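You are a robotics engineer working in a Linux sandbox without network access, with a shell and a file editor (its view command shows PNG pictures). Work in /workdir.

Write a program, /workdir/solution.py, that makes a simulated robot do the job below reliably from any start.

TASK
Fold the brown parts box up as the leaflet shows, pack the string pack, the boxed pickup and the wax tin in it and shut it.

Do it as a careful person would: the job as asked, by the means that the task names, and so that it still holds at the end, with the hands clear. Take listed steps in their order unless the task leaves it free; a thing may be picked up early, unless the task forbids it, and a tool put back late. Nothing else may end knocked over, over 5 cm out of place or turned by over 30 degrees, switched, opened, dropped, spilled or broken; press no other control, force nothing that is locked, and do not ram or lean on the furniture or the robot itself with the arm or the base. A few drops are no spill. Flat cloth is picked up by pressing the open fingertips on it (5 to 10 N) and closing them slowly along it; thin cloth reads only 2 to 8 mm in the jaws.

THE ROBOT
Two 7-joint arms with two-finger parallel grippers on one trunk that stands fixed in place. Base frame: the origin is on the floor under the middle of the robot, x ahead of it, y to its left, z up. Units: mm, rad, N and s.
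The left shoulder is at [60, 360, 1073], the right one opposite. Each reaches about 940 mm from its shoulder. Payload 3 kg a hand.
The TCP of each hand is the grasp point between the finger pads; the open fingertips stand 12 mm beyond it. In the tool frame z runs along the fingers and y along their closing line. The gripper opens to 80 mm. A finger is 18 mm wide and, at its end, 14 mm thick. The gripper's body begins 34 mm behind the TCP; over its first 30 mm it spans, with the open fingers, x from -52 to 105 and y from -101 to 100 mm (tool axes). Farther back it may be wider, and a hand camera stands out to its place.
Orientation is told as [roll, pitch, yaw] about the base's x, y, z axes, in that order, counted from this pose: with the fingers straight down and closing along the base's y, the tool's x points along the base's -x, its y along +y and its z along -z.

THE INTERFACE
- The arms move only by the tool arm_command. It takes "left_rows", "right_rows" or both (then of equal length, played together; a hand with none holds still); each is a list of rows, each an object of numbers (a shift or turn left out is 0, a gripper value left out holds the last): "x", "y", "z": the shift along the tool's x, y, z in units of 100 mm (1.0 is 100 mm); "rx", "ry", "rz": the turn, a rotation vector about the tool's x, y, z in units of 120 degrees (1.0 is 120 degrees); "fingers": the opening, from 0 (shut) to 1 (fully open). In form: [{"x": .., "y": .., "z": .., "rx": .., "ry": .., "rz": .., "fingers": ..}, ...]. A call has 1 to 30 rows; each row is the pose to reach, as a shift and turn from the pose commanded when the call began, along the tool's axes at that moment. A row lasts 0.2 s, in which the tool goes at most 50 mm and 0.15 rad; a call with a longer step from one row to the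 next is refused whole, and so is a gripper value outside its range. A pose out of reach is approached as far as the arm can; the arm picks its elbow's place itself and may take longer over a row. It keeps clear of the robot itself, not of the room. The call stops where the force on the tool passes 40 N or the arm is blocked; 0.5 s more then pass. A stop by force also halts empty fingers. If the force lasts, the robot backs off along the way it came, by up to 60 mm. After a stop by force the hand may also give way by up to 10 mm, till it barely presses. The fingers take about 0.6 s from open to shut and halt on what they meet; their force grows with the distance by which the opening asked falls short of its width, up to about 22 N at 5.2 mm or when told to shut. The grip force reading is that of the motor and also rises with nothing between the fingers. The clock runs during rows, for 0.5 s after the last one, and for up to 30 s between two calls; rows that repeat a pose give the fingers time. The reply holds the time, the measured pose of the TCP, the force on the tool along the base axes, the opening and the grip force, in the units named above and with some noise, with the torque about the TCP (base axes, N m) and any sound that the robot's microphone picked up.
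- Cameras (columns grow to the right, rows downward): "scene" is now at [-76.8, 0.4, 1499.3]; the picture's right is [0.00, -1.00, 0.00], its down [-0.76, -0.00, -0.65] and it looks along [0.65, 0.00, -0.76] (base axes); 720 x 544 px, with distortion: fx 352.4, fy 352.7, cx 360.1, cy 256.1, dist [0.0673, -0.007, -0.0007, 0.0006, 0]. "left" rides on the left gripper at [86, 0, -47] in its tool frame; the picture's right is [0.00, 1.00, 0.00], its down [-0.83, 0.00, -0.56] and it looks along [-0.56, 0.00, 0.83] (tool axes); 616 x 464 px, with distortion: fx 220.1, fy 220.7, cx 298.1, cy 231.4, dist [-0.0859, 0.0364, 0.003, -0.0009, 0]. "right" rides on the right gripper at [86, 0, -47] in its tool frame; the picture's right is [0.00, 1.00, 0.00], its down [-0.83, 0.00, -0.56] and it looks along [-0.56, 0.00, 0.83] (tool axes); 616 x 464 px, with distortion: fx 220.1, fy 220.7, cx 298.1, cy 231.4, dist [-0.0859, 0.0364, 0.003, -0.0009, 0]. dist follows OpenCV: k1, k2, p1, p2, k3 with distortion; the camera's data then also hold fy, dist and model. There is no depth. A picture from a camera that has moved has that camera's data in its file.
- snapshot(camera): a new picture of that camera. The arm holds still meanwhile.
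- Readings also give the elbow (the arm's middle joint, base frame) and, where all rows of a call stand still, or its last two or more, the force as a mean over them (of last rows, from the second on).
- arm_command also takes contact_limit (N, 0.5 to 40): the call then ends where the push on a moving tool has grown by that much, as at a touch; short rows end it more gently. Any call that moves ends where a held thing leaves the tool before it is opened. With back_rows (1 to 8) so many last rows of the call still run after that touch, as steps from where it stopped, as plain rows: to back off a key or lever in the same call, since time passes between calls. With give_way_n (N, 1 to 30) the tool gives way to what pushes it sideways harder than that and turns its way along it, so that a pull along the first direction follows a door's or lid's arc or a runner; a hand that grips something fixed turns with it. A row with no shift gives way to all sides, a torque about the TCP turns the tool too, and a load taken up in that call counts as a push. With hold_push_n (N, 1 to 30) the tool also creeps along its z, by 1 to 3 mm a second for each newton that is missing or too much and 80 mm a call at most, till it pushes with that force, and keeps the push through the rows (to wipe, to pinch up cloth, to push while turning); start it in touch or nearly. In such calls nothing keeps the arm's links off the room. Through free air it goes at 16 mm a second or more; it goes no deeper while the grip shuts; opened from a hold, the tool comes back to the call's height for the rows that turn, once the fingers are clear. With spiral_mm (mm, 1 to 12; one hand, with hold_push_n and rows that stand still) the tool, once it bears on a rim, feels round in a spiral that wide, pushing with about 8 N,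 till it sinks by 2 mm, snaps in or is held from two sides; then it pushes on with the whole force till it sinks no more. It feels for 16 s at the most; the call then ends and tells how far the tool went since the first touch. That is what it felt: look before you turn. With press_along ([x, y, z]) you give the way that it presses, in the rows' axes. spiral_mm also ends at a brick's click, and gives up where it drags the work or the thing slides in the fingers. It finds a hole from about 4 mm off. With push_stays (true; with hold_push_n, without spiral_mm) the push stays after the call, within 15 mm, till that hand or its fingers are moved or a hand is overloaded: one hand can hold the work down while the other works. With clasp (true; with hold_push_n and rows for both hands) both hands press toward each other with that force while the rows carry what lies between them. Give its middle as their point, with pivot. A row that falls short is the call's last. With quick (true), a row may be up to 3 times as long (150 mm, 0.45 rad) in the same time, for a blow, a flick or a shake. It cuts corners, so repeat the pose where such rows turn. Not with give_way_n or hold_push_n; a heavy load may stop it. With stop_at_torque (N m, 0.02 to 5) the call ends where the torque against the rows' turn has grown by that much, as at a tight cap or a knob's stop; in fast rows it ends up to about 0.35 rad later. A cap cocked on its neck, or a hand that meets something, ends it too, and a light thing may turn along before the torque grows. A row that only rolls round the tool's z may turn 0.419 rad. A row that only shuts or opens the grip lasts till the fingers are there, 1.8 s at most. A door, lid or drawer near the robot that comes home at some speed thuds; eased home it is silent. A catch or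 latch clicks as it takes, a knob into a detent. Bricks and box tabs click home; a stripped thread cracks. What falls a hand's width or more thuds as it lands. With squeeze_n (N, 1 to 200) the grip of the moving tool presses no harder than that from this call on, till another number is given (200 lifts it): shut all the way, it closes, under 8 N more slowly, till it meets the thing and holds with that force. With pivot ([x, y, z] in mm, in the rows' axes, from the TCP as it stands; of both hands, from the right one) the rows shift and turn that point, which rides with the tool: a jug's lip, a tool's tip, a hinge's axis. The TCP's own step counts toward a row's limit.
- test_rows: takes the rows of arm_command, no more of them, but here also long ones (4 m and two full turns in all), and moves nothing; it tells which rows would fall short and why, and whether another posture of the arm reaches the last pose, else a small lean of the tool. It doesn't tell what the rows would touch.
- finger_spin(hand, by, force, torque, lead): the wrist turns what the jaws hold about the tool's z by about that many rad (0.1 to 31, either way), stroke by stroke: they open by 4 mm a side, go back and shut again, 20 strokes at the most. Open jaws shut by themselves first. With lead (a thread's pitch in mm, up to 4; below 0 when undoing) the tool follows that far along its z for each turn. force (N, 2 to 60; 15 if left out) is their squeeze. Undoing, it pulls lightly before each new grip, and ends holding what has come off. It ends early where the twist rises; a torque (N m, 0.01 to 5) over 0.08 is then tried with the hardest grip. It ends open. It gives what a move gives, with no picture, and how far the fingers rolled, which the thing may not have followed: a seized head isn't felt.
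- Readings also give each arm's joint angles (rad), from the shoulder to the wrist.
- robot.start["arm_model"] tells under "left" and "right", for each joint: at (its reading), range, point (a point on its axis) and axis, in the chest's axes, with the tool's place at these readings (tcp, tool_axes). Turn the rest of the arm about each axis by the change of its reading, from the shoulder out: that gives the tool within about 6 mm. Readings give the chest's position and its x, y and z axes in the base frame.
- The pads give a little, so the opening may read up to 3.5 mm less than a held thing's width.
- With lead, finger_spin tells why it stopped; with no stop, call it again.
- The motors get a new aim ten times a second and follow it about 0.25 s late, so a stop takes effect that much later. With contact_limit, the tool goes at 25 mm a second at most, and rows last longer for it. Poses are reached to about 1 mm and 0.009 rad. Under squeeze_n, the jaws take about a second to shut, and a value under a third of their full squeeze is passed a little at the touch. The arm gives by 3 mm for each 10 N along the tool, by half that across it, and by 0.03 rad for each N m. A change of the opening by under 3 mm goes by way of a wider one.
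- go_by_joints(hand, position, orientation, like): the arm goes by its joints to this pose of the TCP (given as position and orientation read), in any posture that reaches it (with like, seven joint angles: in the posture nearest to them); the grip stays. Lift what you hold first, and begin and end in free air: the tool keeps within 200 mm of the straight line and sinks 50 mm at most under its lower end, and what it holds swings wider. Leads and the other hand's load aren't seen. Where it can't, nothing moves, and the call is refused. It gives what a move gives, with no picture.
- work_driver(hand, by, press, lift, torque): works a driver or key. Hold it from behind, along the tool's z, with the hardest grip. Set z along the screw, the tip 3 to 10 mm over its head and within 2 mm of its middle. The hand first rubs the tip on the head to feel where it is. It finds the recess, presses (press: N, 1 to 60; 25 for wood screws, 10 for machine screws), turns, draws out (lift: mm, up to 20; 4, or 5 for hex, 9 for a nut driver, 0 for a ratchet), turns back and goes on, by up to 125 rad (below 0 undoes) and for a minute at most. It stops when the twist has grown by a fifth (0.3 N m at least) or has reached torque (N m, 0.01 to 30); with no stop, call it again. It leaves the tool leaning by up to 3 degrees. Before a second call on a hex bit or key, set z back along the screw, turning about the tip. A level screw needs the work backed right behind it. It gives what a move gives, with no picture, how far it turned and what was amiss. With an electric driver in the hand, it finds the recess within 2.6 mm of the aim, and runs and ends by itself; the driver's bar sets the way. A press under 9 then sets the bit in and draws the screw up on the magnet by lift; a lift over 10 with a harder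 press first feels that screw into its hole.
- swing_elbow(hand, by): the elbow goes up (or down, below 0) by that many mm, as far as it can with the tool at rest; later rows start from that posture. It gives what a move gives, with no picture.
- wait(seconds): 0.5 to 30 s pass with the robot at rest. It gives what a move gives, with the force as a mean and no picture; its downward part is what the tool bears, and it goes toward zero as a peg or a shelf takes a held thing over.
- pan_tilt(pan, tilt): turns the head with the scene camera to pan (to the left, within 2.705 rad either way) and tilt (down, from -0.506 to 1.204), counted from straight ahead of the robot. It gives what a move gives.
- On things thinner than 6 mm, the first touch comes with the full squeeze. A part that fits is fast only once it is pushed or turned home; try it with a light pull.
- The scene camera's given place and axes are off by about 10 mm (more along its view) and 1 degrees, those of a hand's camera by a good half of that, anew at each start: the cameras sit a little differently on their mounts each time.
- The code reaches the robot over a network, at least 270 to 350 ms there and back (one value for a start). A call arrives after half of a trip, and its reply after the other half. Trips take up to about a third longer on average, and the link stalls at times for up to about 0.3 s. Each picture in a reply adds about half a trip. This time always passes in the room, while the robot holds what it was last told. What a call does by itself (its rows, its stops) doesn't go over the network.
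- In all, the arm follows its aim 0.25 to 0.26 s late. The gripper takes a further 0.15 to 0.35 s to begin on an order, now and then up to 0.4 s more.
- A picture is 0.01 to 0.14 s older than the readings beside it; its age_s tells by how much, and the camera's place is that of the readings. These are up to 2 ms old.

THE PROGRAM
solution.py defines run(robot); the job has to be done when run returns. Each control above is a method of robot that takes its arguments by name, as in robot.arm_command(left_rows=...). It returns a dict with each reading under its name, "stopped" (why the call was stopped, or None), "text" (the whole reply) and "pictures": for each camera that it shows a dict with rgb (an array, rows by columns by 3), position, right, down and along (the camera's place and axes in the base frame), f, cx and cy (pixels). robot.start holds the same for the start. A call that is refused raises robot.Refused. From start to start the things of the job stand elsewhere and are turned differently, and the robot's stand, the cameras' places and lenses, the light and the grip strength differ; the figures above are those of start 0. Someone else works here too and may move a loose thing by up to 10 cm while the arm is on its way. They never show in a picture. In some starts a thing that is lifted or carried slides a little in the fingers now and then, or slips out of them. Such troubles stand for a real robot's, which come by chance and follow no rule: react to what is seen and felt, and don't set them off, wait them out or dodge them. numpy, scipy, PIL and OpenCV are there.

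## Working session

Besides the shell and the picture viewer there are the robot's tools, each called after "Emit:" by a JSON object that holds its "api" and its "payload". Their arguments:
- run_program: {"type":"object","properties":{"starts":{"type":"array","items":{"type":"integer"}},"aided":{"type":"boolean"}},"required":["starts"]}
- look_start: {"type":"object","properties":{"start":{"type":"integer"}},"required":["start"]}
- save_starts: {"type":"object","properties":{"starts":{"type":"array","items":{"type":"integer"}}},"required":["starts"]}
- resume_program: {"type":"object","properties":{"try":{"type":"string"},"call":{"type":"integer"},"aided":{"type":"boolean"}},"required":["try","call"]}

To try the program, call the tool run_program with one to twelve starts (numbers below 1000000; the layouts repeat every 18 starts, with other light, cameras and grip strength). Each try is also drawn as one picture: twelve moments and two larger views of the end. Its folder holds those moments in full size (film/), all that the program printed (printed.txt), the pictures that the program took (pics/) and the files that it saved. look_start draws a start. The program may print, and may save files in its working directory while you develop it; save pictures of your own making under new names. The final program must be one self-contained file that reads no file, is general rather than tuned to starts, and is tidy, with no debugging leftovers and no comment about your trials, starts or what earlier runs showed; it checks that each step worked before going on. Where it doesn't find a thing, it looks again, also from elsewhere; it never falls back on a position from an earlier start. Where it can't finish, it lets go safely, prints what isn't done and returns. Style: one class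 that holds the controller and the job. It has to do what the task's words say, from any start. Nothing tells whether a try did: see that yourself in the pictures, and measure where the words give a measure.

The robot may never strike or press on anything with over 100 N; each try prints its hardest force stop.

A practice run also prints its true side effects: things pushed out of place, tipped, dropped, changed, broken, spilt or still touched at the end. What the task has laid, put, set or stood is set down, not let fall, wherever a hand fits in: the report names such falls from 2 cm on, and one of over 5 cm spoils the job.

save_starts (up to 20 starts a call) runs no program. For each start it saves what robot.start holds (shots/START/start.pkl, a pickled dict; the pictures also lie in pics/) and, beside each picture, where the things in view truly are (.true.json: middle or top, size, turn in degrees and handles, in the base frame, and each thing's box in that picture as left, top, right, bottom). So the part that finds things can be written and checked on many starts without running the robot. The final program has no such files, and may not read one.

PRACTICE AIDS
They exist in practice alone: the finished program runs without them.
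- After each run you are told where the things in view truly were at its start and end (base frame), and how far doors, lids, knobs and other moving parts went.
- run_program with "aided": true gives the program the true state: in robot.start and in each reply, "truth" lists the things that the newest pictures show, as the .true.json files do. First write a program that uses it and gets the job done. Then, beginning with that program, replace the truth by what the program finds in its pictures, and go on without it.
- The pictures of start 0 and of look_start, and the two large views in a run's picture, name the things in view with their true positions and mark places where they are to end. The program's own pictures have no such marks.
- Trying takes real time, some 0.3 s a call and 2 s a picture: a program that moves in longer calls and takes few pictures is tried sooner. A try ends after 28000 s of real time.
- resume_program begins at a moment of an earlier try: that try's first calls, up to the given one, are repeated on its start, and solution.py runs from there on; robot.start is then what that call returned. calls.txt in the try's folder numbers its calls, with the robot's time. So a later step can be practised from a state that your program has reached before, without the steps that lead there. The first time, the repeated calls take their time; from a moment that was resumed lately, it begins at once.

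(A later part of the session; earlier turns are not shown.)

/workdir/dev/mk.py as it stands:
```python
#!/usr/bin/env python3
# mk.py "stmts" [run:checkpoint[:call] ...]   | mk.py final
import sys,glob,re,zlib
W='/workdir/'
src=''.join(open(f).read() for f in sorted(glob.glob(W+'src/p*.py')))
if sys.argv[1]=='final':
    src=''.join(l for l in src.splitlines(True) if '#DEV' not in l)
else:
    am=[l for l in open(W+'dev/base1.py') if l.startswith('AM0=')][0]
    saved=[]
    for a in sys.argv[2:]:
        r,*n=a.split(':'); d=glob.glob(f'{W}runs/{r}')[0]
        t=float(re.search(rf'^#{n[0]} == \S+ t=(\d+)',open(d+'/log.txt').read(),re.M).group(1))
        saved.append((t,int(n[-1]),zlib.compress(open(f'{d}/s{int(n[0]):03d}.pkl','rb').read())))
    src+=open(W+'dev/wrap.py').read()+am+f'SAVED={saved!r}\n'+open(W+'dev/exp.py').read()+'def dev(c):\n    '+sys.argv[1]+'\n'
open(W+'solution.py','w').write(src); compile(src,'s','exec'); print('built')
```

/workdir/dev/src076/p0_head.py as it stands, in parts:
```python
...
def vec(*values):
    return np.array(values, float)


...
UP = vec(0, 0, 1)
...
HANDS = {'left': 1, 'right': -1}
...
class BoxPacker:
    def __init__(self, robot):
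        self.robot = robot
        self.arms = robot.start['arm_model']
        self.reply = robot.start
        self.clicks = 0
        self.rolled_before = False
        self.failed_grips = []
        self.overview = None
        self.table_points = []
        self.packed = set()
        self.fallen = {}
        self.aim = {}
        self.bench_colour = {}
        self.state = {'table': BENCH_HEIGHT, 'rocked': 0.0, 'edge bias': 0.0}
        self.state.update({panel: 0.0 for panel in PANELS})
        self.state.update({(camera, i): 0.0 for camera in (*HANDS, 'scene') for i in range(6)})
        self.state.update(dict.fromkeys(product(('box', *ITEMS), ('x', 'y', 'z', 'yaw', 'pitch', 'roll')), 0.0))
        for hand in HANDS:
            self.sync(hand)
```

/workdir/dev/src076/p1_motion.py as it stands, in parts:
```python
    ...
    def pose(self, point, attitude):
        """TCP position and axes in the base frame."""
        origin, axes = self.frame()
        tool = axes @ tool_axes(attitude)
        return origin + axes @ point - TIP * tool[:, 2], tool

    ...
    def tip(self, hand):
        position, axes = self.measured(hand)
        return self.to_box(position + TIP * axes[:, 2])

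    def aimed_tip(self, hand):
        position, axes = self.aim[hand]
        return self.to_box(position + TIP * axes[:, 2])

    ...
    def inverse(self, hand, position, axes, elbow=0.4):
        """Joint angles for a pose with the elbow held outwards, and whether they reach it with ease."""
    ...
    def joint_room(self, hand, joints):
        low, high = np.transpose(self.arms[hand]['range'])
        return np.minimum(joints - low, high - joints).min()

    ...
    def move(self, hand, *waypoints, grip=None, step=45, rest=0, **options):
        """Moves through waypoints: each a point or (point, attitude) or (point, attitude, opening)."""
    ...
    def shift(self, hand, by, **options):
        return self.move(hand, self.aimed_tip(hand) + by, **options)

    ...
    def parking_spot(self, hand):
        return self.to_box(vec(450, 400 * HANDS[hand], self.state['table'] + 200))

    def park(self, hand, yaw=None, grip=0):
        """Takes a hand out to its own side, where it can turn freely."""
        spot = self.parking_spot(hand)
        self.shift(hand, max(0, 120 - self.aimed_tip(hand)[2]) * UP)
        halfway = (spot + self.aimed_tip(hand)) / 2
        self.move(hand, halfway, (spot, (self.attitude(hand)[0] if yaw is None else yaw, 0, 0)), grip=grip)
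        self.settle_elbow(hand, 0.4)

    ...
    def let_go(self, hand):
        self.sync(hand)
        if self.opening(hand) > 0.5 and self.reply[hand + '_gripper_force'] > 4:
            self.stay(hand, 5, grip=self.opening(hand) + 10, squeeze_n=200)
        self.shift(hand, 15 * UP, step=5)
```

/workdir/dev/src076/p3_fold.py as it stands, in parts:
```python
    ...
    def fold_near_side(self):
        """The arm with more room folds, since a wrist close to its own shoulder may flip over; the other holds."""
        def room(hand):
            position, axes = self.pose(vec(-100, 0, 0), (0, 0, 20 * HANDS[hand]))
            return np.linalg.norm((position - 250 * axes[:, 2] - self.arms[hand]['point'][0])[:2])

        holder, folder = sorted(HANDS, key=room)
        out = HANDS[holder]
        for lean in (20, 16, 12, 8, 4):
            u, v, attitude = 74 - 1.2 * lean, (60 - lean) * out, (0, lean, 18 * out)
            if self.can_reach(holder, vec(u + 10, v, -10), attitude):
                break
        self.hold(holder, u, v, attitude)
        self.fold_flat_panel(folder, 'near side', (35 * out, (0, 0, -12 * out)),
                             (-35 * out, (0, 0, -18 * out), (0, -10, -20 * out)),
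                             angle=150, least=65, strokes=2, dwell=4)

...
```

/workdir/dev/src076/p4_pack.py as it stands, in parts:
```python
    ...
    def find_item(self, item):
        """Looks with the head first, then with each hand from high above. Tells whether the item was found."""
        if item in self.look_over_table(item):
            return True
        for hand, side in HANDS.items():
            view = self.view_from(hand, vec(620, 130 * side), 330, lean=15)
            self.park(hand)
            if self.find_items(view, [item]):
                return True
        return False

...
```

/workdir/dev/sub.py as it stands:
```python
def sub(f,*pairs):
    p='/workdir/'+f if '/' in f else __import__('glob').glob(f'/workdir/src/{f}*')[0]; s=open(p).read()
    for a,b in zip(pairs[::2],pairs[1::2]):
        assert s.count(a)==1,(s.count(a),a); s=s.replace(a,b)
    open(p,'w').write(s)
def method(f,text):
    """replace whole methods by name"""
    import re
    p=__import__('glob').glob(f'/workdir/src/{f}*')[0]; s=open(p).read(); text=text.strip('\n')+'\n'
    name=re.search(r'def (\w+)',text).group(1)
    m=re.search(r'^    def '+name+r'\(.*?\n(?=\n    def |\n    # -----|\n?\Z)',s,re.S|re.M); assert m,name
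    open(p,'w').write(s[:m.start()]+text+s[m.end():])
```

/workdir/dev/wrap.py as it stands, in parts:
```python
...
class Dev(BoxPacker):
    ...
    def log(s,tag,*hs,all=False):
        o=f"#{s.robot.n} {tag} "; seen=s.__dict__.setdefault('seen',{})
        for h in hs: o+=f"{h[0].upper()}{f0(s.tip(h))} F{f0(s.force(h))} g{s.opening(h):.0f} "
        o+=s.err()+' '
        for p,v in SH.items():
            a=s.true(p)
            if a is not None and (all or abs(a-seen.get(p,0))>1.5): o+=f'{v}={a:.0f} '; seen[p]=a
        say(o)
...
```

```bash
cd /workdir && cat > /tmp/e.py <<'E'
from sub import *
sub('p3','''        """The arm with more room folds, since a wrist close to its own shoulder may flip over; the other holds."""
        def room(hand):
            position, axes = self.pose(vec(-100, 0, 0), (0, 0, 20 * HANDS[hand]))
            return np.linalg.norm((position - 250 * axes[:, 2] - self.arms[hand]['point'][0])[:2])

        holder, folder = sorted(HANDS, key=room)
''','''        """The arm that gets there with less twist of its wrist folds; the other one holds."""
        def strain(hand):
            postures = [self.inverse(hand, *self.pose(vec(u, v * HANDS[hand], z), (0, lean, 18 * HANDS[hand])))[0]
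                        for u, v, z, lean in ((-145, -35, 110, 0), (-55, 35, 20, -10))]
            return (max(abs(joints[4]) for joints in postures) + 0.7 * self.folders_tried.count(hand)
                    - min(self.joint_room(hand, joints) for joints in postures))

        folder, holder = sorted(HANDS, key=strain)
        self.folders_tried.append(folder)
        self.log(f'folder {folder} {strain(folder) - 0.7:.1f} {strain(holder):.1f}')  #DEV
''')
sub('p0',"        self.failed_grips = []\n","        self.folders_tried = []\n        self.failed_grips = []\n")
sub('p1','''    def park(self, hand, yaw=None, grip=0):
        """Takes a hand out to its own side, where it can turn freely."""
        spot = self.parking_spot(hand)
        self.shift(hand, max(0, 120 - self.aimed_tip(hand)[2]) * UP)
        halfway = (spot + self.aimed_tip(hand)) / 2
''','''    def rise(self, hand, by, **options):
        """Lifts a hand. Once it is above the work, the other arm may keep it from going higher."""
        try:
            self.shift(hand, by * UP, **options)
        except RuntimeError:
            if self.tip(hand)[2] < 65:
                raise

    def park(self, hand, yaw=None, grip=0, feeling=False):
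        """Takes a hand out to its own side, where it can turn freely."""
        spot = self.parking_spot(hand)
        self.rise(hand, max(0, 120 - self.aimed_tip(hand)[2]))
        halfway = (spot + self.aimed_tip(hand)) / 2
        if feeling and self.move(hand, halfway, contact_limit=8, step=10):
            raise RuntimeError('something is in the way')
''','''        self.shift(hand, 15 * UP, step=5)
''','''        self.rise(hand, 15, step=5)
''')
sub('p9','self.park(hand)\n','self.park(hand, feeling=bool(held_up))\n')
E
dev/py /tmp/e.py; grep -n "offsets" -B22 -A32 src/p4_pack.py
```

```text
134-        item = max(self.fallen, key=self.top_of)
135-        self.fallen[item] += 1
136-        return item
137-
138-    def points_on(self, *things):
139-        """Base-frame points spread over the upper faces of things."""
140-        solids = [solid for thing in things for solid in self.solids(thing, self.state)]
141-        ends = vec(*[pair for solid in solids for pair in combinations(solid[1::2 if len(solid) < 20 else 4], 2)])
142-        return np.linspace(ends[:, 0], ends[:, 1], 25).reshape(-1, 3)
143-
144-    def surroundings(self, item):
145-        return self.points_on('box', *(other for other in ITEMS if other != item))
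146-
147-    def choose_grip(self, item, hands):
148-        """Hand and waypoint to take an item across its width, and whether that grip is square to it.
149-
150-        The hand is to stay off the table, the box, the other items and the leaflet that leans behind them.
151-        """
152-        foot, item_yaw = self.place_of(item)
153-        length, width, height = ITEMS[item]
154-        away, around = self.frame()[1][0], self.surroundings(item)
155-        around = around[np.argsort(np.linalg.norm(around - self.frame(item)[0], axis=1))[:2000]]
156:        skews, offsets = (range(-80, 81, 20), [0]) if is_round(item) else ((0, -18, 18, -34, 34), (0, -20, 20))
157-        leans, options = range(-48, 49, 8), []
158-        if self.is_tilted(item):
159:            pitch, skews, offsets, leans = self.state[item, 'pitch'], [0], [0], leans[4:-4]
160-            foot = foot - (turn(item_yaw * UP) @ turn(pitch * ALONG))[:, 0] * sin(pitch) * (length - 50) / 2
161-        for hand, half_turn, skew, lean, tilt in product(hands, (0, 180), skews, leans, (0, -7, 7)):
162-            yaw = wrap(item_yaw + half_turn + skew, -60 * HANDS[hand])
163-            skew = abs(skew) * (length != width)
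164-            lengthwise, crosswise, _ = turn(yaw * UP).T
165-            attitude = vec(yaw, *(lean * lengthwise + tilt * crosswise)[:2])
166-            body = BODY @ tool_axes(attitude).T
167-            widest = 80 if skew else width + 18
168-            level = max(6, 1.5 - corner(attitude, -UP, widest)[2], 7 - body[:, 2].min())
169-            on_leaflet = (body @ away - 0.6 * (body[:, 2] + level)).max() - 45
170-            cost = (abs(lean) + 0.7 * abs(tilt) + 3 * skew + max(0, 19 - body[:, 2].min()) + max(0, on_leaflet)
171-                    + abs(yaw + 30 * HANDS[hand]) / 30 - HANDS[hand] * self.frame(item)[0][1] / 30)
172-            cost += 150 * sum(abs(wrap(yaw - failed, 0, 180)) < 12 and np.linalg.norm(foot - at) < 12
173-                              for at, failed in self.failed_grips)
174-            grips = []
175-            for offset, rise, narrowing in product((0,) if length == width else (0, -20, 20), (0, 3), (0, 9)):
176-                point, opening = foot + offset * lengthwise + (level + rise) * UP, widest - narrowing * (not skew)
177-                depth = max(0, intrusion(around, *self.pose(point, attitude), opening) + 2.5)
178-                square = abs(lean) <= 8 and not (skew or offset or self.is_tilted(item))
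179-                extra = 60 * (not square) + abs(offset) + 2 * rise + narrowing + 40 * min(depth, 6) + 3 * depth
180-                if level + rise < height - 1:
181-                    grips.append((cost + extra, hand, (point, attitude, opening), square))
182-                if not depth:
183-                    break
184-            options += sorted(grips, key=lambda option: option[0])[:1]
185-        for _, hand, waypoint, square in sorted(options, key=lambda option: option[0]):
186-            if self.can_reach(hand, *waypoint[:2]):
187-                return hand, waypoint, square
188-        raise RuntimeError(f'the {item} is out of reach')
189-
190-    def close_in(self, item):
191-        """Goes down to an item, looking again on the way. Returns the grip that is then the best."""
```

```bash
cd /workdir && cat > /tmp/e.py <<'E'
from sub import *
sub('p4','product((0,) if length == width else (0, -20, 20), (0, 3), (0, 9))','product(offsets, (0, 3), (0, 9))')
E
dev/py /tmp/e.py; dev/mk.py "go(c,None,'square_up')"
```

```text
built
```

Emit:
{"api": "run_program", "payload": {"starts": [2006,14,17,0,12,13,15,2,3], "aided": true}}

```text
start 2006: the program ran to its end; ended at 201 s after 104 calls; force stops 0; side effects: none; picture: runs/078_start2006/film.png
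truly, at the start (base frame, mm): brown parts box middle [594.0, -37.0, 741.0], turned 31.0 degrees; string pack middle [744.0, 373.0, 748.0], turned -164.0 degrees; brown parts box inside top [593.0, -36.0, 743.0], turned 31.0 degrees; boxed pickup middle [761.0, 181.0, 750.0], turned -155.0 degrees; wax tin middle [788.0, 8.0, 749.0], turned 168.0 degrees; brown parts box wall top middle [658.0, -144.0, 741.0], turned to -0.0 degrees (shut 90.0, open 0.0); brown parts box inner wall middle [672.0, -167.0, 741.0], turned to -0.0 degrees (shut 90.0, open 0.0); brown parts box front wall middle [644.0, -120.0, 741.0], turned to -0.0 degrees (shut 90.0, open 0.0); brown parts box left front ear middle [553.0, -175.0, 741.0], turned to -0.0 degrees (shut 90.0, open 0.0); brown parts box right front ear middle [735.0, -67.0, 741.0], turned to -0.0 degrees (shut 90.0, open 0.0); brown parts box left side middle [503.0, -91.0, 741.0], turned to -0.0 degrees (shut 90.0, open 0.0); brown parts box lid flap middle [455.0, 198.0, 741.0], turned to 0.0 degrees (shut 90.0, open 0.0); brown parts box right lid wing middle [579.0, 175.0, 741.0], turned to 0.0 degrees (shut 90.0, open 0.0); brown parts box right side middle [686.0, 17.0, 741.0], turned to -0.0 degrees (shut 90.0, open 0.0); brown parts box lid middle [499.0, 124.0, 741.0], turned to -0.0 degrees (shut 90.0, open 0.0); brown parts box back wall middle [545.0, 46.0, 741.0], turned to -0.0 degrees (shut 90.0, open 0.0)
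truly, at the end (base frame, mm): brown parts box middle [536.0, 41.0, 742.0], turned 4.0 degrees; string pack middle [744.0, 373.0, 748.0], turned -164.0 degrees; brown parts box inside top [536.0, 42.0, 743.0], turned 4.0 degrees; boxed pickup middle [761.0, 181.0, 750.0], turned -155.0 degrees; wax tin middle [788.0, 8.0, 749.0], turned 168.0 degrees; brown parts box lid flap middle [516.0, 314.0, 742.0], turned to 0.0 degrees (shut 90.0, open 0.0); brown parts box left lid wing middle [427.0, 224.0, 742.0], turned to 0.0 degrees (shut 90.0, open 0.0); brown parts box lid middle [523.0, 227.0, 742.0], turned to 0.0 degrees (shut 90.0, open 0.0); brown parts box right lid wing middle [618.0, 237.0, 742.0], turned to 0.3 degrees (shut 90.0, open 0.0); brown parts box left back ear middle [442.0, 130.0, 765.0], turned to -1.0 degrees (shut 90.0, open 0.0); brown parts box back wall middle [529.0, 137.0, 742.0], turned to -0.0 degrees (shut 90.0, open 0.0); brown parts box inner wall middle [547.0, -111.0, 742.0], turned to -0.0 degrees (shut 90.0, open 0.0); brown parts box right back ear middle [635.0, 144.0, 742.0], turned to 0.1 degrees (shut 90.0, open 0.0); brown parts box left front ear middle [456.0, -63.0, 765.0], turned to -0.9 degrees (shut 90.0, open 0.0); brown parts box wall top middle [545.0, -83.0, 742.0], turned to -0.0 degrees (shut 90.0, open 0.0); brown parts box left side middle [449.0, 34.0, 766.0], turned to 77.1 degrees (shut 90.0, open 0.0)
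truly, parts that move: brown parts box wall top turns from 90 (shut) to 0 (open) degrees: -0 at the start, -0 to -0 on the way, -0 at the end; brown parts box inner wall turns from 90 (shut) to 0 (open) degrees: -0 at the start, -0 to -0 on the way, -0 at the end; brown parts box front wall turns from 90 (shut) to 0 (open) degrees: -0 at the start, -0 to 0.2 on the way, 0.1 at the end; brown parts box left front ear turns from 90 (shut) to 0 (open) degrees: -0 at the start, -5.5 to -0 on the way, -0.9 at the end; brown parts box right front ear turns from 90 (shut) to 0 (open) degrees: -0 at the start, -0 to -0 on the way, -0 at the end; brown parts box left side turns from 90 (shut) to 0 (open) degrees: -0 at the start, -0 to 137.3 on the way, 77.1 at the end; brown parts box lid flap turns from 90 (shut) to 0 (open) degrees: 0 at the start, 0 to 0 on the way, 0 at the end; brown parts box right lid wing turns from 90 (shut) to 0 (open) degrees: 0 at the start, 0 to 0.3 on the way, 0.3 at the end

start 14: the program ran to its end; ended at 189 s after 102 calls; force stops 0; side effects: none; picture: runs/078_start14/film.png
truly, at the start (base frame, mm): brown parts box middle [563.0, -55.0, 741.0], turned 21.0 degrees; string pack middle [769.0, 192.0, 748.0], turned -88.0 degrees; brown parts box inside top [562.0, -54.0, 743.0], turned 21.0 degrees; boxed pickup middle [716.0, 343.0, 750.0], turned 22.0 degrees; wax tin middle [756.0, 33.0, 749.0], turned 110.0 degrees; brown parts box right front ear middle [697.0, -107.0, 741.0], turned to -0.0 degrees (shut 90.0, open 0.0); brown parts box front wall middle [598.0, -145.0, 741.0], turned to -0.0 degrees (shut 90.0, open 0.0); brown parts box wall top middle [608.0, -171.0, 741.0], turned to -0.0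 degrees (shut 90.0, open 0.0); brown parts box inner wall middle [618.0, -196.0, 741.0], turned to 0.0 degrees (shut 90.0, open 0.0); brown parts box right side middle [661.0, -16.0, 741.0], turned to -0.0 degrees (shut 90.0, open 0.0); brown parts box left front ear middle [500.0, -185.0, 741.0], turned to -0.0 degrees (shut 90.0, open 0.0); brown parts box right back ear middle [626.0, 73.0, 741.0], turned to 0.0 degrees (shut 90.0, open 0.0); brown parts box left side middle [464.0, -94.0, 741.0], turned to -0.0 degrees (shut 90.0, open 0.0); brown parts box lid flap middle [462.0, 199.0, 741.0], turned to 0.0 degrees (shut 90.0, open 0.0); brown parts box back wall middle [527.0, 34.0, 741.0], turned to -0.0 degrees (shut 90.0, open 0.0); brown parts box right lid wing middle [582.0, 157.0, 741.0], turned to 0.0 degrees (shut 90.0, open 0.0)
truly, at the end (base frame, mm): brown parts box middle [544.0, 20.0, 742.0], turned 8.0 degrees; string pack middle [769.0, 192.0, 748.0], turned -88.0 degrees; brown parts box inside top [543.0, 22.0, 743.0], turned 8.0 degrees; boxed pickup middle [716.0, 343.0, 750.0], turned 22.0 degrees; wax tin middle [756.0, 33.0, 749.0], turned 110.0 degrees; brown parts box lid flap middle [506.0, 291.0, 741.0], turned to 0.0 degrees (shut 90.0, open 0.0); brown parts box left lid wing middle [423.0, 195.0, 742.0], turned to 0.1 degrees (shut 90.0, open 0.0); brown parts box lid middle [518.0, 205.0, 741.0], turned to 0.2 degrees (shut 90.0, open 0.0); brown parts box right lid wing middle [612.0, 222.0, 742.0], turned to 0.2 degrees (shut 90.0, open 0.0); brown parts box left back ear middle [444.0, 103.0, 766.0], turned to -0.8 degrees (shut 90.0, open 0.0); brown parts box back wall middle [530.0, 115.0, 742.0], turned to -0.3 degrees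 (shut 90.0, open 0.0); brown parts box inner wall middle [564.0, -130.0, 742.0], turned to -0.0 degrees (shut 90.0, open 0.0); brown parts box left front ear middle [471.0, -89.0, 765.0], turned to -0.7 degrees (shut 90.0, open 0.0); brown parts box wall top middle [561.0, -103.0, 742.0], turned to -0.0 degrees (shut 90.0, open 0.0); brown parts box right back ear middle [635.0, 129.0, 742.0], turned to 0.1 degrees (shut 90.0, open 0.0); brown parts box front wall middle [557.0, -75.0, 742.0], turned to 0.3 degrees (shut 90.0, open 0.0)
truly, parts that move: brown parts box right front ear turns from 90 (shut) to 0 (open) degrees: -0 at the start, -0 to 0.2 on the way, 0.2 at the end; brown parts box front wall turns from 90 (shut) to 0 (open) degrees: -0 at the start, -0 to 0.3 on the way, 0.3 at the end; brown parts box wall top turns from 90 (shut) to 0 (open) degrees: -0 at the start, -0 to -0 on the way, -0 at the end; brown parts box inner wall turns from 90 (shut) to 0 (open) degrees: 0 at the start, 0 to 0 on the way, -0 at the end; brown parts box right side turns from 90 (shut) to 0 (open) degrees: -0 at the start, -0 to 1.5 on the way, 1.1 at the end; brown parts box left front ear turns from 90 (shut) to 0 (open) degrees: -0 at the start, -5.7 to -0 on the way, -0.7 at the end; brown parts box right back ear turns from 90 (shut) to 0 (open) degrees: 0 at the start, 0 to 0.1 on the way, 0.1 at the end; brown parts box left side turns from 90 (shut) to 0 (open) degrees: -0 at the start, -0 to 137.4 on the way, 77.5 at the end

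start 17: the program ran to its end; ended at 188 s after 104 calls; force stops 0; side effects: none; picture: runs/078_start17/film.png
truly, at the start (base frame, mm): brown parts box middle [482.0, 0.0, 741.0], turned 13.0 degrees; string pack middle [689.0, 166.0, 748.0], turned -60.0 degrees; brown parts box inside top [481.0, 2.0, 743.0], turned 13.0 degrees; boxed pickup middle [734.0, 19.0, 750.0], turned -88.0 degrees; wax tin middle [728.0, -135.0, 749.0], turned -3.0 degrees; brown parts box right lid wing middle [531.0, 207.0, 741.0], turned to 0.0 degrees (shut 90.0, open 0.0); brown parts box inner wall middle [516.0, -148.0, 741.0], turned to 0.0 degrees (shut 90.0, open 0.0); brown parts box lid flap middle [419.0, 266.0, 741.0], turned to 0.0 degrees (shut 90.0, open 0.0); brown parts box wall top middle [510.0, -121.0, 741.0], turned to -0.0 degrees (shut 90.0, open 0.0); brown parts box left front ear middle [401.0, -119.0, 741.0], turned to -0.0 degrees (shut 90.0, open 0.0); brown parts box front wall middle [504.0, -94.0, 741.0], turned to -0.0 degrees (shut 90.0, open 0.0); brown parts box lid middle [439.0, 182.0, 741.0], turned to 0.0 degrees (shut 90.0, open 0.0); brown parts box right back ear middle [563.0, 117.0, 741.0], turned to 0.0 degrees (shut 90.0, open 0.0); brown parts box right front ear middle [607.0, -71.0, 741.0], turned to -0.0 degrees (shut 90.0, open 0.0); pin block middle [768.0, 465.0, 749.0], turned -90.0 degrees; brown parts box back wall middle [460.0, 94.0, 741.0], turned to -0.0 degrees (shut 90.0, open 0.0)
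truly, at the end (base frame, mm): brown parts box middle [480.0, 26.0, 742.0], turned 4.0 degrees; string pack middle [689.0, 166.0, 748.0], turned -60.0 degrees; brown parts box inside top [479.0, 28.0, 743.0], turned 4.0 degrees; boxed pickup middle [734.0, 19.0, 750.0], turned -88.0 degrees; wax tin middle [728.0, -135.0, 749.0], turned -3.0 degrees; brown parts box lid flap middle [461.0, 299.0, 742.0], turned to 0.0 degrees (shut 90.0, open 0.0); brown parts box lid middle [467.0, 213.0, 742.0], turned to 0.0 degrees (shut 90.0, open 0.0); brown parts box left lid wing middle [371.0, 209.0, 742.0], turned to 0.0 degrees (shut 90.0, open 0.0); brown parts box right lid wing middle [562.0, 222.0, 742.0], turned to 0.1 degrees (shut 90.0, open 0.0); brown parts box left back ear middle [386.0, 115.0, 765.0], turned to -0.7 degrees (shut 90.0, open 0.0); brown parts box inner wall middle [490.0, -125.0, 742.0], turned to -0.0 degrees (shut 90.0, open 0.0); brown parts box back wall middle [473.0, 122.0, 742.0], turned to -0.0 degrees (shut 90.0, open 0.0); brown parts box right back ear middle [579.0, 129.0, 742.0], turned to 0.1 degrees (shut 90.0, open 0.0); brown parts box wall top middle [488.0, -98.0, 742.0], turned to -0.0 degrees (shut 90.0, open 0.0); brown parts box left front ear middle [399.0, -77.0, 765.0], turned to -0.7 degrees (shut 90.0, open 0.0); pin block middle [768.0, 465.0, 749.0], turned -90.0 degrees
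truly, parts that move: brown parts box right lid wing turns from 90 (shut) to 0 (open) degrees: 0 at the start, 0 to 0.1 on the way, 0.1 at the end; brown parts box inner wall turns from 90 (shut) to 0 (open) degrees: 0 at the start, 0 to 0 on the way, -0 at the end; brown parts box lid flap turns from 90 (shut) to 0 (open) degrees: 0 at the start, 0 to 0 on the way, 0 at the end; brown parts box wall top turns from 90 (shut) to 0 (open) degrees: -0 at the start, -0 to -0 on the way, -0 at the end; brown parts box left front ear turns from 90 (shut) to 0 (open) degrees: -0 at the start, -8.6 to 0.5 on the way, -0.7 at the end; brown parts box front wall turns from 90 (shut) to 0 (open) degrees: -0 at the start, -0 to 0.2 on the way, 0.1 at the end; brown parts box lid turns from 90 (shut) to 0 (open) degrees: 0 at the start, -0.2 to 0 on the way, 0 at the end; brown parts box right back ear turns from 90 (shut) to 0 (open) degrees: 0 at the start, 0 to 0.1 on the way, 0.1 at the end

start 0: the program ran to its end; ended at 195 s after 103 calls; force stops 0; side effects: none; picture: runs/078_start0/film.png
truly, at the start (base frame, mm): brown parts box middle [541.0, -18.0, 741.0], turned -22.0 degrees; string pack middle [767.0, 162.0, 748.0], turned 90.0 degrees; brown parts box inside top [542.0, -16.0, 743.0], turned -22.0 degrees; boxed pickup middle [743.0, -154.0, 750.0], turned 36.0 degrees; wax tin middle [755.0, 13.0, 749.0], turned 170.0 degrees; brown parts box lid flap middle [646.0, 235.0, 741.0], turned to 0.0 degrees (shut 90.0, open 0.0); brown parts box inner wall middle [483.0, -158.0, 741.0], turned to 0.0 degrees (shut 90.0, open 0.0); brown parts box right front ear middle [602.0, -148.0, 741.0], turned to -0.0 degrees (shut 90.0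, open 0.0); brown parts box wall top middle [494.0, -132.0, 741.0], turned to -0.0 degrees (shut 90.0, open 0.0); brown parts box left lid wing middle [526.0, 195.0, 741.0], turned to 0.0 degrees (shut 90.0, open 0.0); brown parts box lid middle [613.0, 156.0, 741.0], turned to -0.0 degrees (shut 90.0, open 0.0); brown parts box front wall middle [505.0, -107.0, 741.0], turned to -0.0 degrees (shut 90.0, open 0.0); brown parts box right lid wing middle [702.0, 122.0, 741.0], turned to 0.0 degrees (shut 90.0, open 0.0); brown parts box left back ear middle [480.0, 111.0, 741.0], turned to 0.0 degrees (shut 90.0, open 0.0); brown parts box right side middle [640.0, -58.0, 741.0], turned to -0.0 degrees (shut 90.0, open 0.0); brown parts box back wall middle [578.0, 71.0, 741.0], turned to -0.0 degrees (shut 90.0, open 0.0)
truly, at the end (base frame, mm): brown parts box middle [521.0, 25.0, 742.0], turned 4.0 degrees; string pack middle [783.0, 161.0, 748.0], turned 101.0 degrees; brown parts box inside top [521.0, 27.0, 743.0], turned 4.0 degrees; boxed pickup middle [743.0, -154.0, 750.0], turned 36.0 degrees; wax tin middle [755.0, 13.0, 749.0], turned 170.0 degrees; brown parts box lid flap middle [503.0, 298.0, 742.0], turned to 0.0 degrees (shut 90.0, open 0.0); brown parts box left lid wing middle [413.0, 209.0, 742.0], turned to 0.1 degrees (shut 90.0, open 0.0); brown parts box lid middle [509.0, 212.0, 742.0], turned to 0.0 degrees (shut 90.0, open 0.0); brown parts box right lid wing middle [604.0, 221.0, 742.0], turned to 0.1 degrees (shut 90.0, open 0.0); brown parts box left back ear middle [428.0, 115.0, 765.0], turned to -0.7 degrees (shut 90.0, open 0.0); brown parts box back wall middle [515.0, 121.0, 742.0], turned to -0.0 degrees (shut 90.0, open 0.0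); brown parts box inner wall middle [531.0, -126.0, 742.0], turned to -0.0 degrees (shut 90.0, open 0.0); brown parts box left front ear middle [441.0, -78.0, 765.0], turned to -0.5 degrees (shut 90.0, open 0.0); brown parts box wall top middle [529.0, -99.0, 742.0], turned to -0.0 degrees (shut 90.0, open 0.0); brown parts box right back ear middle [620.0, 127.0, 742.0], turned to 0.3 degrees (shut 90.0, open 0.0); brown parts box front wall middle [527.0, -71.0, 742.0], turned to 0.0 degrees (shut 90.0, open 0.0)
truly, parts that move: brown parts box lid flap turns from 90 (shut) to 0 (open) degrees: 0 at the start, 0 to 0 on the way, 0 at the end; brown parts box inner wall turns from 90 (shut) to 0 (open) degrees: 0 at the start, 0 to 0 on the way, -0 at the end; brown parts box right front ear turns from 90 (shut) to 0 (open) degrees: -0 at the start, -0 to 0.1 on the way, 0.1 at the end; brown parts box wall top turns from 90 (shut) to 0 (open) degrees: -0 at the start, -0 to -0 on the way, -0 at the end; brown parts box left lid wing turns from 90 (shut) to 0 (open) degrees: 0 at the start, 0 to 0.1 on the way, 0.1 at the end; brown parts box lid turns from 90 (shut) to 0 (open) degrees: -0 at the start, -0 to -0 on the way, 0 at the end; brown parts box front wall turns from 90 (shut) to 0 (open) degrees: -0 at the start, -0 to 0.1 on the way, 0 at the end; brown parts box right lid wing turns from 90 (shut) to 0 (open) degrees: 0 at the start, 0 to 0.1 on the way, 0.1 at the end

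start 12: the program ran to its end; ended at 192 s after 104 calls; force stops 0; side effects: none; picture: runs/078_start12/film.png
truly, at the start (base frame, mm): brown parts box middle [538.0, 61.0, 741.0], turned 18.0 degrees; string pack middle [739.0, 272.0, 748.0], turned -172.0 degrees; brown parts box inside top [537.0, 62.0, 743.0], turned 18.0 degrees; boxed pickup middle [784.0, 135.0, 750.0], turned -157.0 degrees; wax tin middle [765.0, -78.0, 749.0], turned -171.0 degrees; brown parts box inner wall middle [583.0, -84.0, 741.0], turned to 0.0 degrees (shut 90.0, open 0.0); brown parts box right lid wing middle [571.0, 271.0, 741.0], turned to 0.0 degrees (shut 90.0, open 0.0); brown parts box wall top middle [575.0, -58.0, 741.0], turned to -0.0 degrees (shut 90.0, open 0.0); brown parts box lid middle [481.0, 239.0, 741.0], turned to 0.0 degrees (shut 90.0, open 0.0); brown parts box lid flap middle [455.0, 322.0, 741.0], turned to 0.0 degrees (shut 90.0, open 0.0); brown parts box left front ear middle [466.0, -64.0, 741.0], turned to -0.0 degrees (shut 90.0, open 0.0); brown parts box front wall middle [567.0, -31.0, 741.0], turned to -0.0 degrees (shut 90.0, open 0.0); brown parts box right back ear middle [610.0, 184.0, 741.0], turned to 0.0 degrees (shut 90.0, open 0.0); brown parts box back wall middle [509.0, 152.0, 741.0], turned to -0.0 degrees (shut 90.0, open 0.0); brown parts box left lid wing middle [389.0, 213.0, 741.0], turned to 0.0 degrees (shut 90.0, open 0.0); brown parts box right front ear middle [668.0, 0.0, 741.0], turned to -0.0 degrees (shut 90.0, open 0.0)
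truly, at the end (base frame, mm): brown parts box middle [531.0, 28.0, 742.0], turned 4.0 degrees; string pack middle [739.0, 272.0, 748.0], turned -172.0 degrees; brown parts box inside top [531.0, 29.0, 743.0], turned 4.0 degrees; boxed pickup middle [784.0, 135.0, 750.0], turned -157.0 degrees; wax tin middle [765.0, -78.0, 749.0], turned -171.0 degrees; brown parts box lid flap middle [513.0, 301.0, 742.0], turned to 0.0 degrees (shut 90.0, open 0.0); brown parts box left lid wing middle [423.0, 211.0, 742.0], turned to 0.0 degrees (shut 90.0, open 0.0); brown parts box lid middle [519.0, 214.0, 741.0], turned to 0.1 degrees (shut 90.0, open 0.0); brown parts box right lid wing middle [614.0, 224.0, 742.0], turned to 0.1 degrees (shut 90.0, open 0.0); brown parts box left back ear middle [438.0, 117.0, 765.0], turned to -0.6 degrees (shut 90.0, open 0.0); brown parts box back wall middle [525.0, 124.0, 742.0], turned to -0.1 degrees (shut 90.0, open 0.0); brown parts box inner wall middle [542.0, -124.0, 742.0], turned to -0.0 degrees (shut 90.0, open 0.0); brown parts box left front ear middle [451.0, -76.0, 765.0], turned to -0.6 degrees (shut 90.0, open 0.0); brown parts box wall top middle [540.0, -96.0, 742.0], turned to 0.0 degrees (shut 90.0, open 0.0); brown parts box right back ear middle [631.0, 130.0, 742.0], turned to 0.1 degrees (shut 90.0, open 0.0); brown parts box front wall middle [538.0, -68.0, 742.0], turned to 0.0 degrees (shut 90.0, open 0.0)
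truly, parts that move: brown parts box inner wall turns from 90 (shut) to 0 (open) degrees: 0 at the start, 0 to 0 on the way, -0 at the end; brown parts box right lid wing turns from 90 (shut) to 0 (open) degrees: 0 at the start, 0 to 0.1 on the way, 0.1 at the end; brown parts box wall top turns from 90 (shut) to 0 (open) degrees: -0 at the start, -0 to -0 on the way, 0 at the end; brown parts box lid turns from 90 (shut) to 0 (open) degrees: 0 at the start, -0.1 to 0.1 on the way, 0.1 at the end; brown parts box lid flap turns from 90 (shut) to 0 (open) degrees: 0 at the start, 0 to 0 on the way, 0 at the end; brown parts box left front ear turns from 90 (shut) to 0 (open) degrees: -0 at the start, -10.2 to 0.4 on the way, -0.6 at the end; brown parts box front wall turns from 90 (shut) to 0 (open) degrees: -0 at the start, -0 to -0 on the way, 0 at the end; brown parts box right back ear turns from 90 (shut) to 0 (open) degrees: 0 at the start, 0 to 0.1 on the way, 0.1 at the end

start 13: the program ran to its end; ended at 198 s after 105 calls; force stops 1, the hardest at 40 N; side effects: none; picture: runs/078_start13/film.png
truly, at the start (base frame, mm): brown parts box middle [543.0, 172.0, 741.0], turned 26.0 degrees; string pack middle [714.0, 337.0, 748.0], turned -127.0 degrees; brown parts box inside top [542.0, 174.0, 743.0], turned 26.0 degrees; boxed pickup middle [763.0, 147.0, 750.0], turned 163.0 degrees; wax tin middle [766.0, -9.0, 749.0], turned 51.0 degrees; brown parts box lid middle [461.0, 341.0, 741.0], turned to -0.0 degrees (shut 90.0, open 0.0); brown parts box right lid wing middle [546.0, 385.0, 741.0], turned to 0.0 degrees (shut 90.0, open 0.0); brown parts box lid flap middle [423.0, 418.0, 741.0], turned to 0.0 degrees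 (shut 90.0, open 0.0); brown parts box back wall middle [501.0, 259.0, 741.0], turned to -0.0 degrees (shut 90.0, open 0.0); brown parts box left lid wing middle [374.0, 302.0, 741.0], turned to 0.0 degrees (shut 90.0, open 0.0); brown parts box right back ear middle [596.0, 305.0, 741.0], turned to 0.0 degrees (shut 90.0, open 0.0); brown parts box left back ear middle [406.0, 212.0, 741.0], turned to 0.0 degrees (shut 90.0, open 0.0); brown parts box left front ear middle [490.0, 38.0, 741.0], turned to -0.0 degrees (shut 90.0, open 0.0); brown parts box right side middle [638.0, 219.0, 741.0], turned to -0.0 degrees (shut 90.0, open 0.0); brown parts box left side middle [447.0, 126.0, 741.0], turned to -0.0 degrees (shut 90.0, open 0.0); brown parts box wall top middle [597.0, 61.0, 741.0], turned to -0.0 degrees (shut 90.0, open 0.0)
truly, at the end (base frame, mm): brown parts box middle [543.0, 30.0, 741.0], turned 8.0 degrees; string pack middle [714.0, 337.0, 748.0], turned -127.0 degrees; brown parts box inside top [543.0, 31.0, 743.0], turned 8.0 degrees; boxed pickup middle [764.0, 147.0, 750.0], turned 163.0 degrees; wax tin middle [766.0, -9.0, 749.0], turned 51.0 degrees; brown parts box lid flap middle [505.0, 301.0, 741.0], turned to 0.0 degrees (shut 90.0, open 0.0); brown parts box left lid wing middle [422.0, 205.0, 742.0], turned to 0.0 degrees (shut 90.0, open 0.0); brown parts box lid middle [517.0, 215.0, 741.0], turned to -0.0 degrees (shut 90.0, open 0.0); brown parts box right lid wing middle [611.0, 231.0, 742.0], turned to 0.1 degrees (shut 90.0, open 0.0); brown parts box left back ear middle [444.0, 112.0, 765.0], turned to -0.5 degrees (shut 90.0, open 0.0); brown parts box back wall middle [530.0, 125.0, 741.0], turned to 0.0 degrees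 (shut 90.0, open 0.0); brown parts box inner wall middle [564.0, -120.0, 742.0], turned to -0.0 degrees (shut 90.0, open 0.0); brown parts box left front ear middle [471.0, -79.0, 765.0], turned to -0.5 degrees (shut 90.0, open 0.0); brown parts box right back ear middle [635.0, 139.0, 742.0], turned to 0.1 degrees (shut 90.0, open 0.0); brown parts box wall top middle [560.0, -93.0, 742.0], turned to -0.0 degrees (shut 90.0, open 0.0); brown parts box front wall middle [557.0, -66.0, 742.0], turned to 0.2 degrees (shut 90.0, open 0.0)
truly, parts that move: brown parts box lid turns from 90 (shut) to 0 (open) degrees: -0 at the start, -0.1 to -0 on the way, -0 at the end; brown parts box right lid wing turns from 90 (shut) to 0 (open) degrees: 0 at the start, 0 to 0.1 on the way, 0.1 at the end; brown parts box lid flap turns from 90 (shut) to 0 (open) degrees: 0 at the start, 0 to 0 on the way, 0 at the end; brown parts box back wall turns from 90 (shut) to 0 (open) degrees: -0 at the start, -0 to 0.2 on the way, 0 at the end; brown parts box left lid wing turns from 90 (shut) to 0 (open) degrees: 0 at the start, 0 to 0 on the way, 0 at the end; brown parts box right back ear turns from 90 (shut) to 0 (open) degrees: 0 at the start, 0 to 0.1 on the way, 0.1 at the end; brown parts box left back ear turns from 90 (shut) to 0 (open) degrees: 0 at the start, -13.7 to 0 on the way, -0.5 at the end; brown parts box left front ear turns from 90 (shut) to 0 (open) degrees: -0 at the start, -13.7 to -0 on the way, -0.5 at the end

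start 15: the program ran to its end; ended at 197 s after 102 calls; force stops 0; side effects: none; picture: runs/078_start15/film.png
truly, at the start (base frame, mm): brown parts box middle [607.0, 101.0, 741.0], turned 3.0 degrees; string pack middle [823.0, 221.0, 748.0], turned 82.0 degrees; brown parts box inside top [607.0, 103.0, 743.0], turned 3.0 degrees; boxed pickup middle [820.0, 54.0, 750.0], turned 53.0 degrees; wax tin middle [784.0, -44.0, 749.0], turned -38.0 degrees; brown parts box left lid wing middle [502.0, 286.0, 741.0], turned to 0.0 degrees (shut 90.0, open 0.0); brown parts box lid middle [598.0, 288.0, 741.0], turned to 0.0 degrees (shut 90.0, open 0.0); brown parts box left back ear middle [496.0, 191.0, 741.0], turned to 0.0 degrees (shut 90.0, open 0.0); brown parts box back wall middle [602.0, 197.0, 741.0], turned to -0.0 degrees (shut 90.0, open 0.0); brown parts box lid flap middle [593.0, 374.0, 741.0], turned to 0.0 degrees (shut 90.0, open 0.0); brown parts box right lid wing middle [693.0, 296.0, 741.0], turned to 0.0 degrees (shut 90.0, open 0.0); brown parts box left front ear middle [506.0, -2.0, 741.0], turned to -0.0 degrees (shut 90.0, open 0.0); brown parts box inner wall middle [615.0, -50.0, 741.0], turned to 0.0 degrees (shut 90.0, open 0.0); brown parts box left side middle [501.0, 96.0, 741.0], turned to -0.0 degrees (shut 90.0, open 0.0); brown parts box right back ear middle [708.0, 202.0, 741.0], turned to 0.0 degrees (shut 90.0, open 0.0); brown parts box wall top middle [613.0, -23.0, 741.0], turned to -0.0 degrees (shut 90.0, open 0.0)
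truly, at the end (base frame, mm): brown parts box middle [551.0, 37.0, 741.0], turned 4.0 degrees; string pack middle [823.0, 221.0, 748.0], turned 82.0 degrees; brown parts box inside top [551.0, 39.0, 743.0], turned 4.0 degrees; boxed pickup middle [820.0, 54.0, 750.0], turned 53.0 degrees; wax tin middle [784.0, -44.0, 749.0], turned -38.0 degrees; brown parts box lid flap middle [530.0, 310.0, 741.0], turned to -0.0 degrees (shut 90.0, open 0.0); brown parts box left lid wing middle [441.0, 220.0, 742.0], turned to 0.1 degrees (shut 90.0, open 0.0); brown parts box lid middle [537.0, 224.0, 742.0], turned to -0.0 degrees (shut 90.0, open 0.0); brown parts box right lid wing middle [632.0, 234.0, 742.0], turned to 0.1 degrees (shut 90.0, open 0.0); brown parts box left back ear middle [457.0, 126.0, 765.0], turned to -0.8 degrees (shut 90.0, open 0.0); brown parts box back wall middle [544.0, 133.0, 742.0], turned to 0.0 degrees (shut 90.0, open 0.0); brown parts box inner wall middle [562.0, -114.0, 742.0], turned to -0.0 degrees (shut 90.0, open 0.0); brown parts box left front ear middle [471.0, -67.0, 765.0], turned to -0.9 degrees (shut 90.0, open 0.0); brown parts box right back ear middle [649.0, 140.0, 742.0], turned to 0.1 degrees (shut 90.0, open 0.0); brown parts box wall top middle [560.0, -87.0, 742.0], turned to -0.0 degrees (shut 90.0, open 0.0); brown parts box left side middle [465.0, 31.0, 766.0], turned to 78.5 degrees (shut 90.0, open 0.0)
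truly, parts that move: brown parts box left lid wing turns from 90 (shut) to 0 (open) degrees: 0 at the start, 0 to 0.1 on the way, 0.1 at the end; brown parts box lid turns from 90 (shut) to 0 (open) degrees: 0 at the start, -0.1 to 0 on the way, -0 at the end; brown parts box left back ear turns from 90 (shut) to 0 (open) degrees: 0 at the start, -11.8 to 0.1 on the way, -0.8 at the end; brown parts box back wall turns from 90 (shut) to 0 (open) degrees: -0 at the start, -0 to 0.1 on the way, 0 at the end; brown parts box lid flap turns from 90 (shut) to 0 (open) degrees: 0 at the start, 0 to 0 on the way, -0 at the end; brown parts box right lid wing turns from 90 (shut) to 0 (open) degrees: 0 at the start, 0 to 0.1 on the way, 0.1 at the end; brown parts box left front ear turns from 90 (shut) to 0 (open) degrees: -0 at the start, -11.8 to 0.3 on the way, -0.9 at the end; brown parts box inner wall turns from 90 (shut) to 0 (open) degrees: 0 at the start, 0 to 0 on the way, -0 at the end

start 2: the program ran to its end; ended at 198 s after 107 calls; force stops 0; side effects: none; picture: runs/078_start2/film.png
truly, at the start (base frame, mm): brown parts box middle [503.0, -6.0, 741.0], turned 36.0 degrees; string pack middle [687.0, 217.0, 748.0], turned 100.0 degrees; brown parts box inside top [502.0, -4.0, 743.0], turned 36.0 degrees; boxed pickup middle [724.0, 99.0, 750.0], turned -169.0 degrees; wax tin middle [724.0, -10.0, 749.0], turned 163.0 degrees; brown parts box right lid wing middle [470.0, 205.0, 741.0], turned to 0.0 degrees (shut 90.0, open 0.0); brown parts box lid flap middle [344.0, 217.0, 741.0], turned to 0.0 degrees (shut 90.0, open 0.0); brown parts box lid middle [394.0, 146.0, 741.0], turned to -0.0 degrees (shut 90.0,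 open 0.0); brown parts box right back ear middle [533.0, 134.0, 741.0], turned to 0.0 degrees (shut 90.0, open 0.0); brown parts box back wall middle [447.0, 73.0, 741.0], turned to -0.0 degrees (shut 90.0, open 0.0); brown parts box inner wall middle [592.0, -129.0, 741.0], turned to -0.0 degrees (shut 90.0, open 0.0); brown parts box left lid wing middle [315.0, 93.0, 741.0], turned to 0.0 degrees (shut 90.0, open 0.0); brown parts box wall top middle [576.0, -107.0, 741.0], turned to -0.0 degrees (shut 90.0, open 0.0); brown parts box front wall middle [559.0, -84.0, 741.0], turned to -0.0 degrees (shut 90.0, open 0.0); brown parts box right side middle [589.0, 56.0, 741.0], turned to -0.0 degrees (shut 90.0, open 0.0); brown parts box left front ear middle [474.0, -147.0, 741.0], turned to -0.0 degrees (shut 90.0, open 0.0)
truly, at the end (base frame, mm): brown parts box middle [489.0, 27.0, 742.0], turned 4.0 degrees; string pack middle [687.0, 217.0, 748.0], turned 100.0 degrees; brown parts box inside top [489.0, 28.0, 743.0], turned 4.0 degrees; boxed pickup middle [724.0, 99.0, 750.0], turned -169.0 degrees; wax tin middle [724.0, -10.0, 749.0], turned 163.0 degrees; brown parts box lid flap middle [469.0, 300.0, 742.0], turned to 0.0 degrees (shut 90.0, open 0.0); brown parts box lid middle [475.0, 213.0, 741.0], turned to 0.0 degrees (shut 90.0, open 0.0); brown parts box left lid wing middle [380.0, 209.0, 742.0], turned to 0.1 degrees (shut 90.0, open 0.0); brown parts box right lid wing middle [570.0, 224.0, 742.0], turned to 0.2 degrees (shut 90.0, open 0.0); brown parts box left back ear middle [395.0, 116.0, 765.0], turned to -0.6 degrees (shut 90.0, open 0.0); brown parts box inner wall middle [501.0, -125.0, 742.0], turned to 0.0 degrees (shut 90.0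, open 0.0); brown parts box back wall middle [482.0, 123.0, 742.0], turned to -0.0 degrees (shut 90.0, open 0.0); brown parts box right back ear middle [588.0, 130.0, 742.0], turned to 0.1 degrees (shut 90.0, open 0.0); brown parts box wall top middle [499.0, -97.0, 742.0], turned to 0.0 degrees (shut 90.0, open 0.0); brown parts box left front ear middle [410.0, -77.0, 765.0], turned to -0.6 degrees (shut 90.0, open 0.0); brown parts box front wall middle [497.0, -69.0, 742.0], turned to 0.1 degrees (shut 90.0, open 0.0)
truly, parts that move: brown parts box right lid wing turns from 90 (shut) to 0 (open) degrees: 0 at the start, 0 to 0.2 on the way, 0.2 at the end; brown parts box lid flap turns from 90 (shut) to 0 (open) degrees: 0 at the start, 0 to 0 on the way, 0 at the end; brown parts box lid turns from 90 (shut) to 0 (open) degrees: -0 at the start, -0.1 to -0 on the way, 0 at the end; brown parts box right back ear turns from 90 (shut) to 0 (open) degrees: 0 at the start, 0 to 0.1 on the way, 0.1 at the end; brown parts box back wall turns from 90 (shut) to 0 (open) degrees: -0 at the start, -0 to 0.1 on the way, -0 at the end; brown parts box inner wall turns from 90 (shut) to 0 (open) degrees: -0 at the start, -0 to -0 on the way, 0 at the end; brown parts box left lid wing turns from 90 (shut) to 0 (open) degrees: 0 at the start, 0 to 0.1 on the way, 0.1 at the end; brown parts box wall top turns from 90 (shut) to 0 (open) degrees: -0 at the start, -0 to -0 on the way, 0 at the end

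start 3: the program ran to its end; ended at 199 s after 102 calls; force stops 0; side effects: none; picture: runs/078_start3/film.png
truly, at the start (base frame, mm): brown parts box middle [488.0, -1.0, 741.0], turned -3.0 degrees; string pack middle [741.0, 136.0, 748.0], turned 98.0 degrees; brown parts box inside top [488.0, 1.0, 743.0], turned -3.0 degrees; boxed pickup middle [748.0, 3.0, 750.0], turned 65.0 degrees; wax tin middle [707.0, -123.0, 749.0], turned -172.0 degrees; brown parts box right lid wing middle [592.0, 185.0, 741.0], turned to 0.0 degrees (shut 90.0, open 0.0); brown parts box lid flap middle [500.0, 273.0, 741.0], turned to 0.0 degrees (shut 90.0, open 0.0); brown parts box lid middle [496.0, 186.0, 741.0], turned to -0.0 degrees (shut 90.0, open 0.0); brown parts box right back ear middle [598.0, 90.0, 741.0], turned to 0.0 degrees (shut 90.0, open 0.0); brown parts box inner wall middle [481.0, -152.0, 741.0], turned to 0.0 degrees (shut 90.0, open 0.0); brown parts box wall top middle [482.0, -125.0, 741.0], turned to -0.0 degrees (shut 90.0, open 0.0); brown parts box back wall middle [492.0, 95.0, 741.0], turned to -0.0 degrees (shut 90.0, open 0.0); brown parts box front wall middle [483.0, -97.0, 741.0], turned to -0.0 degrees (shut 90.0, open 0.0); brown parts box right front ear middle [589.0, -103.0, 741.0], turned to -0.0 degrees (shut 90.0, open 0.0); brown parts box left lid wing middle [401.0, 194.0, 741.0], turned to 0.0 degrees (shut 90.0, open 0.0); pin block middle [768.0, 465.0, 749.0], turned -90.0 degrees
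truly, at the end (base frame, mm): brown parts box middle [518.0, 23.0, 742.0], turned 4.0 degrees; string pack middle [741.0, 136.0, 748.0], turned 98.0 degrees; brown parts box inside top [518.0, 25.0, 743.0], turned 4.0 degrees; boxed pickup middle [748.0, 3.0, 750.0], turned 65.0 degrees; wax tin middle [707.0, -123.0, 749.0], turned -172.0 degrees; brown parts box lid flap middle [498.0, 296.0, 741.0], turned to 0.0 degrees (shut 90.0, open 0.0); brown parts box lid middle [504.0, 210.0, 742.0], turned to -0.0 degrees (shut 90.0, open 0.0); brown parts box left lid wing middle [409.0, 206.0, 742.0], turned to 0.0 degrees (shut 90.0, open 0.0); brown parts box right lid wing middle [599.0, 220.0, 742.0], turned to 0.1 degrees (shut 90.0, open 0.0); brown parts box left back ear middle [424.0, 113.0, 765.0], turned to -0.7 degrees (shut 90.0, open 0.0); brown parts box inner wall middle [529.0, -128.0, 742.0], turned to -0.0 degrees (shut 90.0, open 0.0); brown parts box back wall middle [511.0, 119.0, 742.0], turned to 0.0 degrees (shut 90.0, open 0.0); brown parts box left front ear middle [438.0, -80.0, 765.0], turned to -0.6 degrees (shut 90.0, open 0.0); brown parts box wall top middle [527.0, -100.0, 742.0], turned to -0.0 degrees (shut 90.0, open 0.0); pin block middle [768.0, 465.0, 749.0], turned -90.0 degrees; brown parts box right back ear middle [616.0, 127.0, 742.0], turned to 0.1 degrees (shut 90.0, open 0.0)
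truly, parts that move: brown parts box right lid wing turns from 90 (shut) to 0 (open) degrees: 0 at the start, 0 to 0.1 on the way, 0.1 at the end; brown parts box lid flap turns from 90 (shut) to 0 (open) degrees: 0 at the start, 0 to 0 on the way, 0 at the end; brown parts box lid turns from 90 (shut) to 0 (open) degrees: -0 at the start, -0.1 to -0 on the way, -0 at the end; brown parts box right back ear turns from 90 (shut) to 0 (open) degrees: 0 at the start, 0 to 0.1 on the way, 0.1 at the end; brown parts box inner wall turns from 90 (shut) to 0 (open) degrees: 0 at the start, 0 to 0 on the way, -0 at the end; brown parts box wall top turns from 90 (shut) to 0 (open) degrees: -0 at the start, -0 to -0 on the way, -0 at the end; brown parts box back wall turns from 90 (shut) to 0 (open) degrees: -0 at the start, -0 to 0.2 on the way, 0 at the end; brown parts box front wall turns from 90 (shut) to 0 (open) degrees: -0 at the start, -0 to 0.1 on the way, 0 at the end
```

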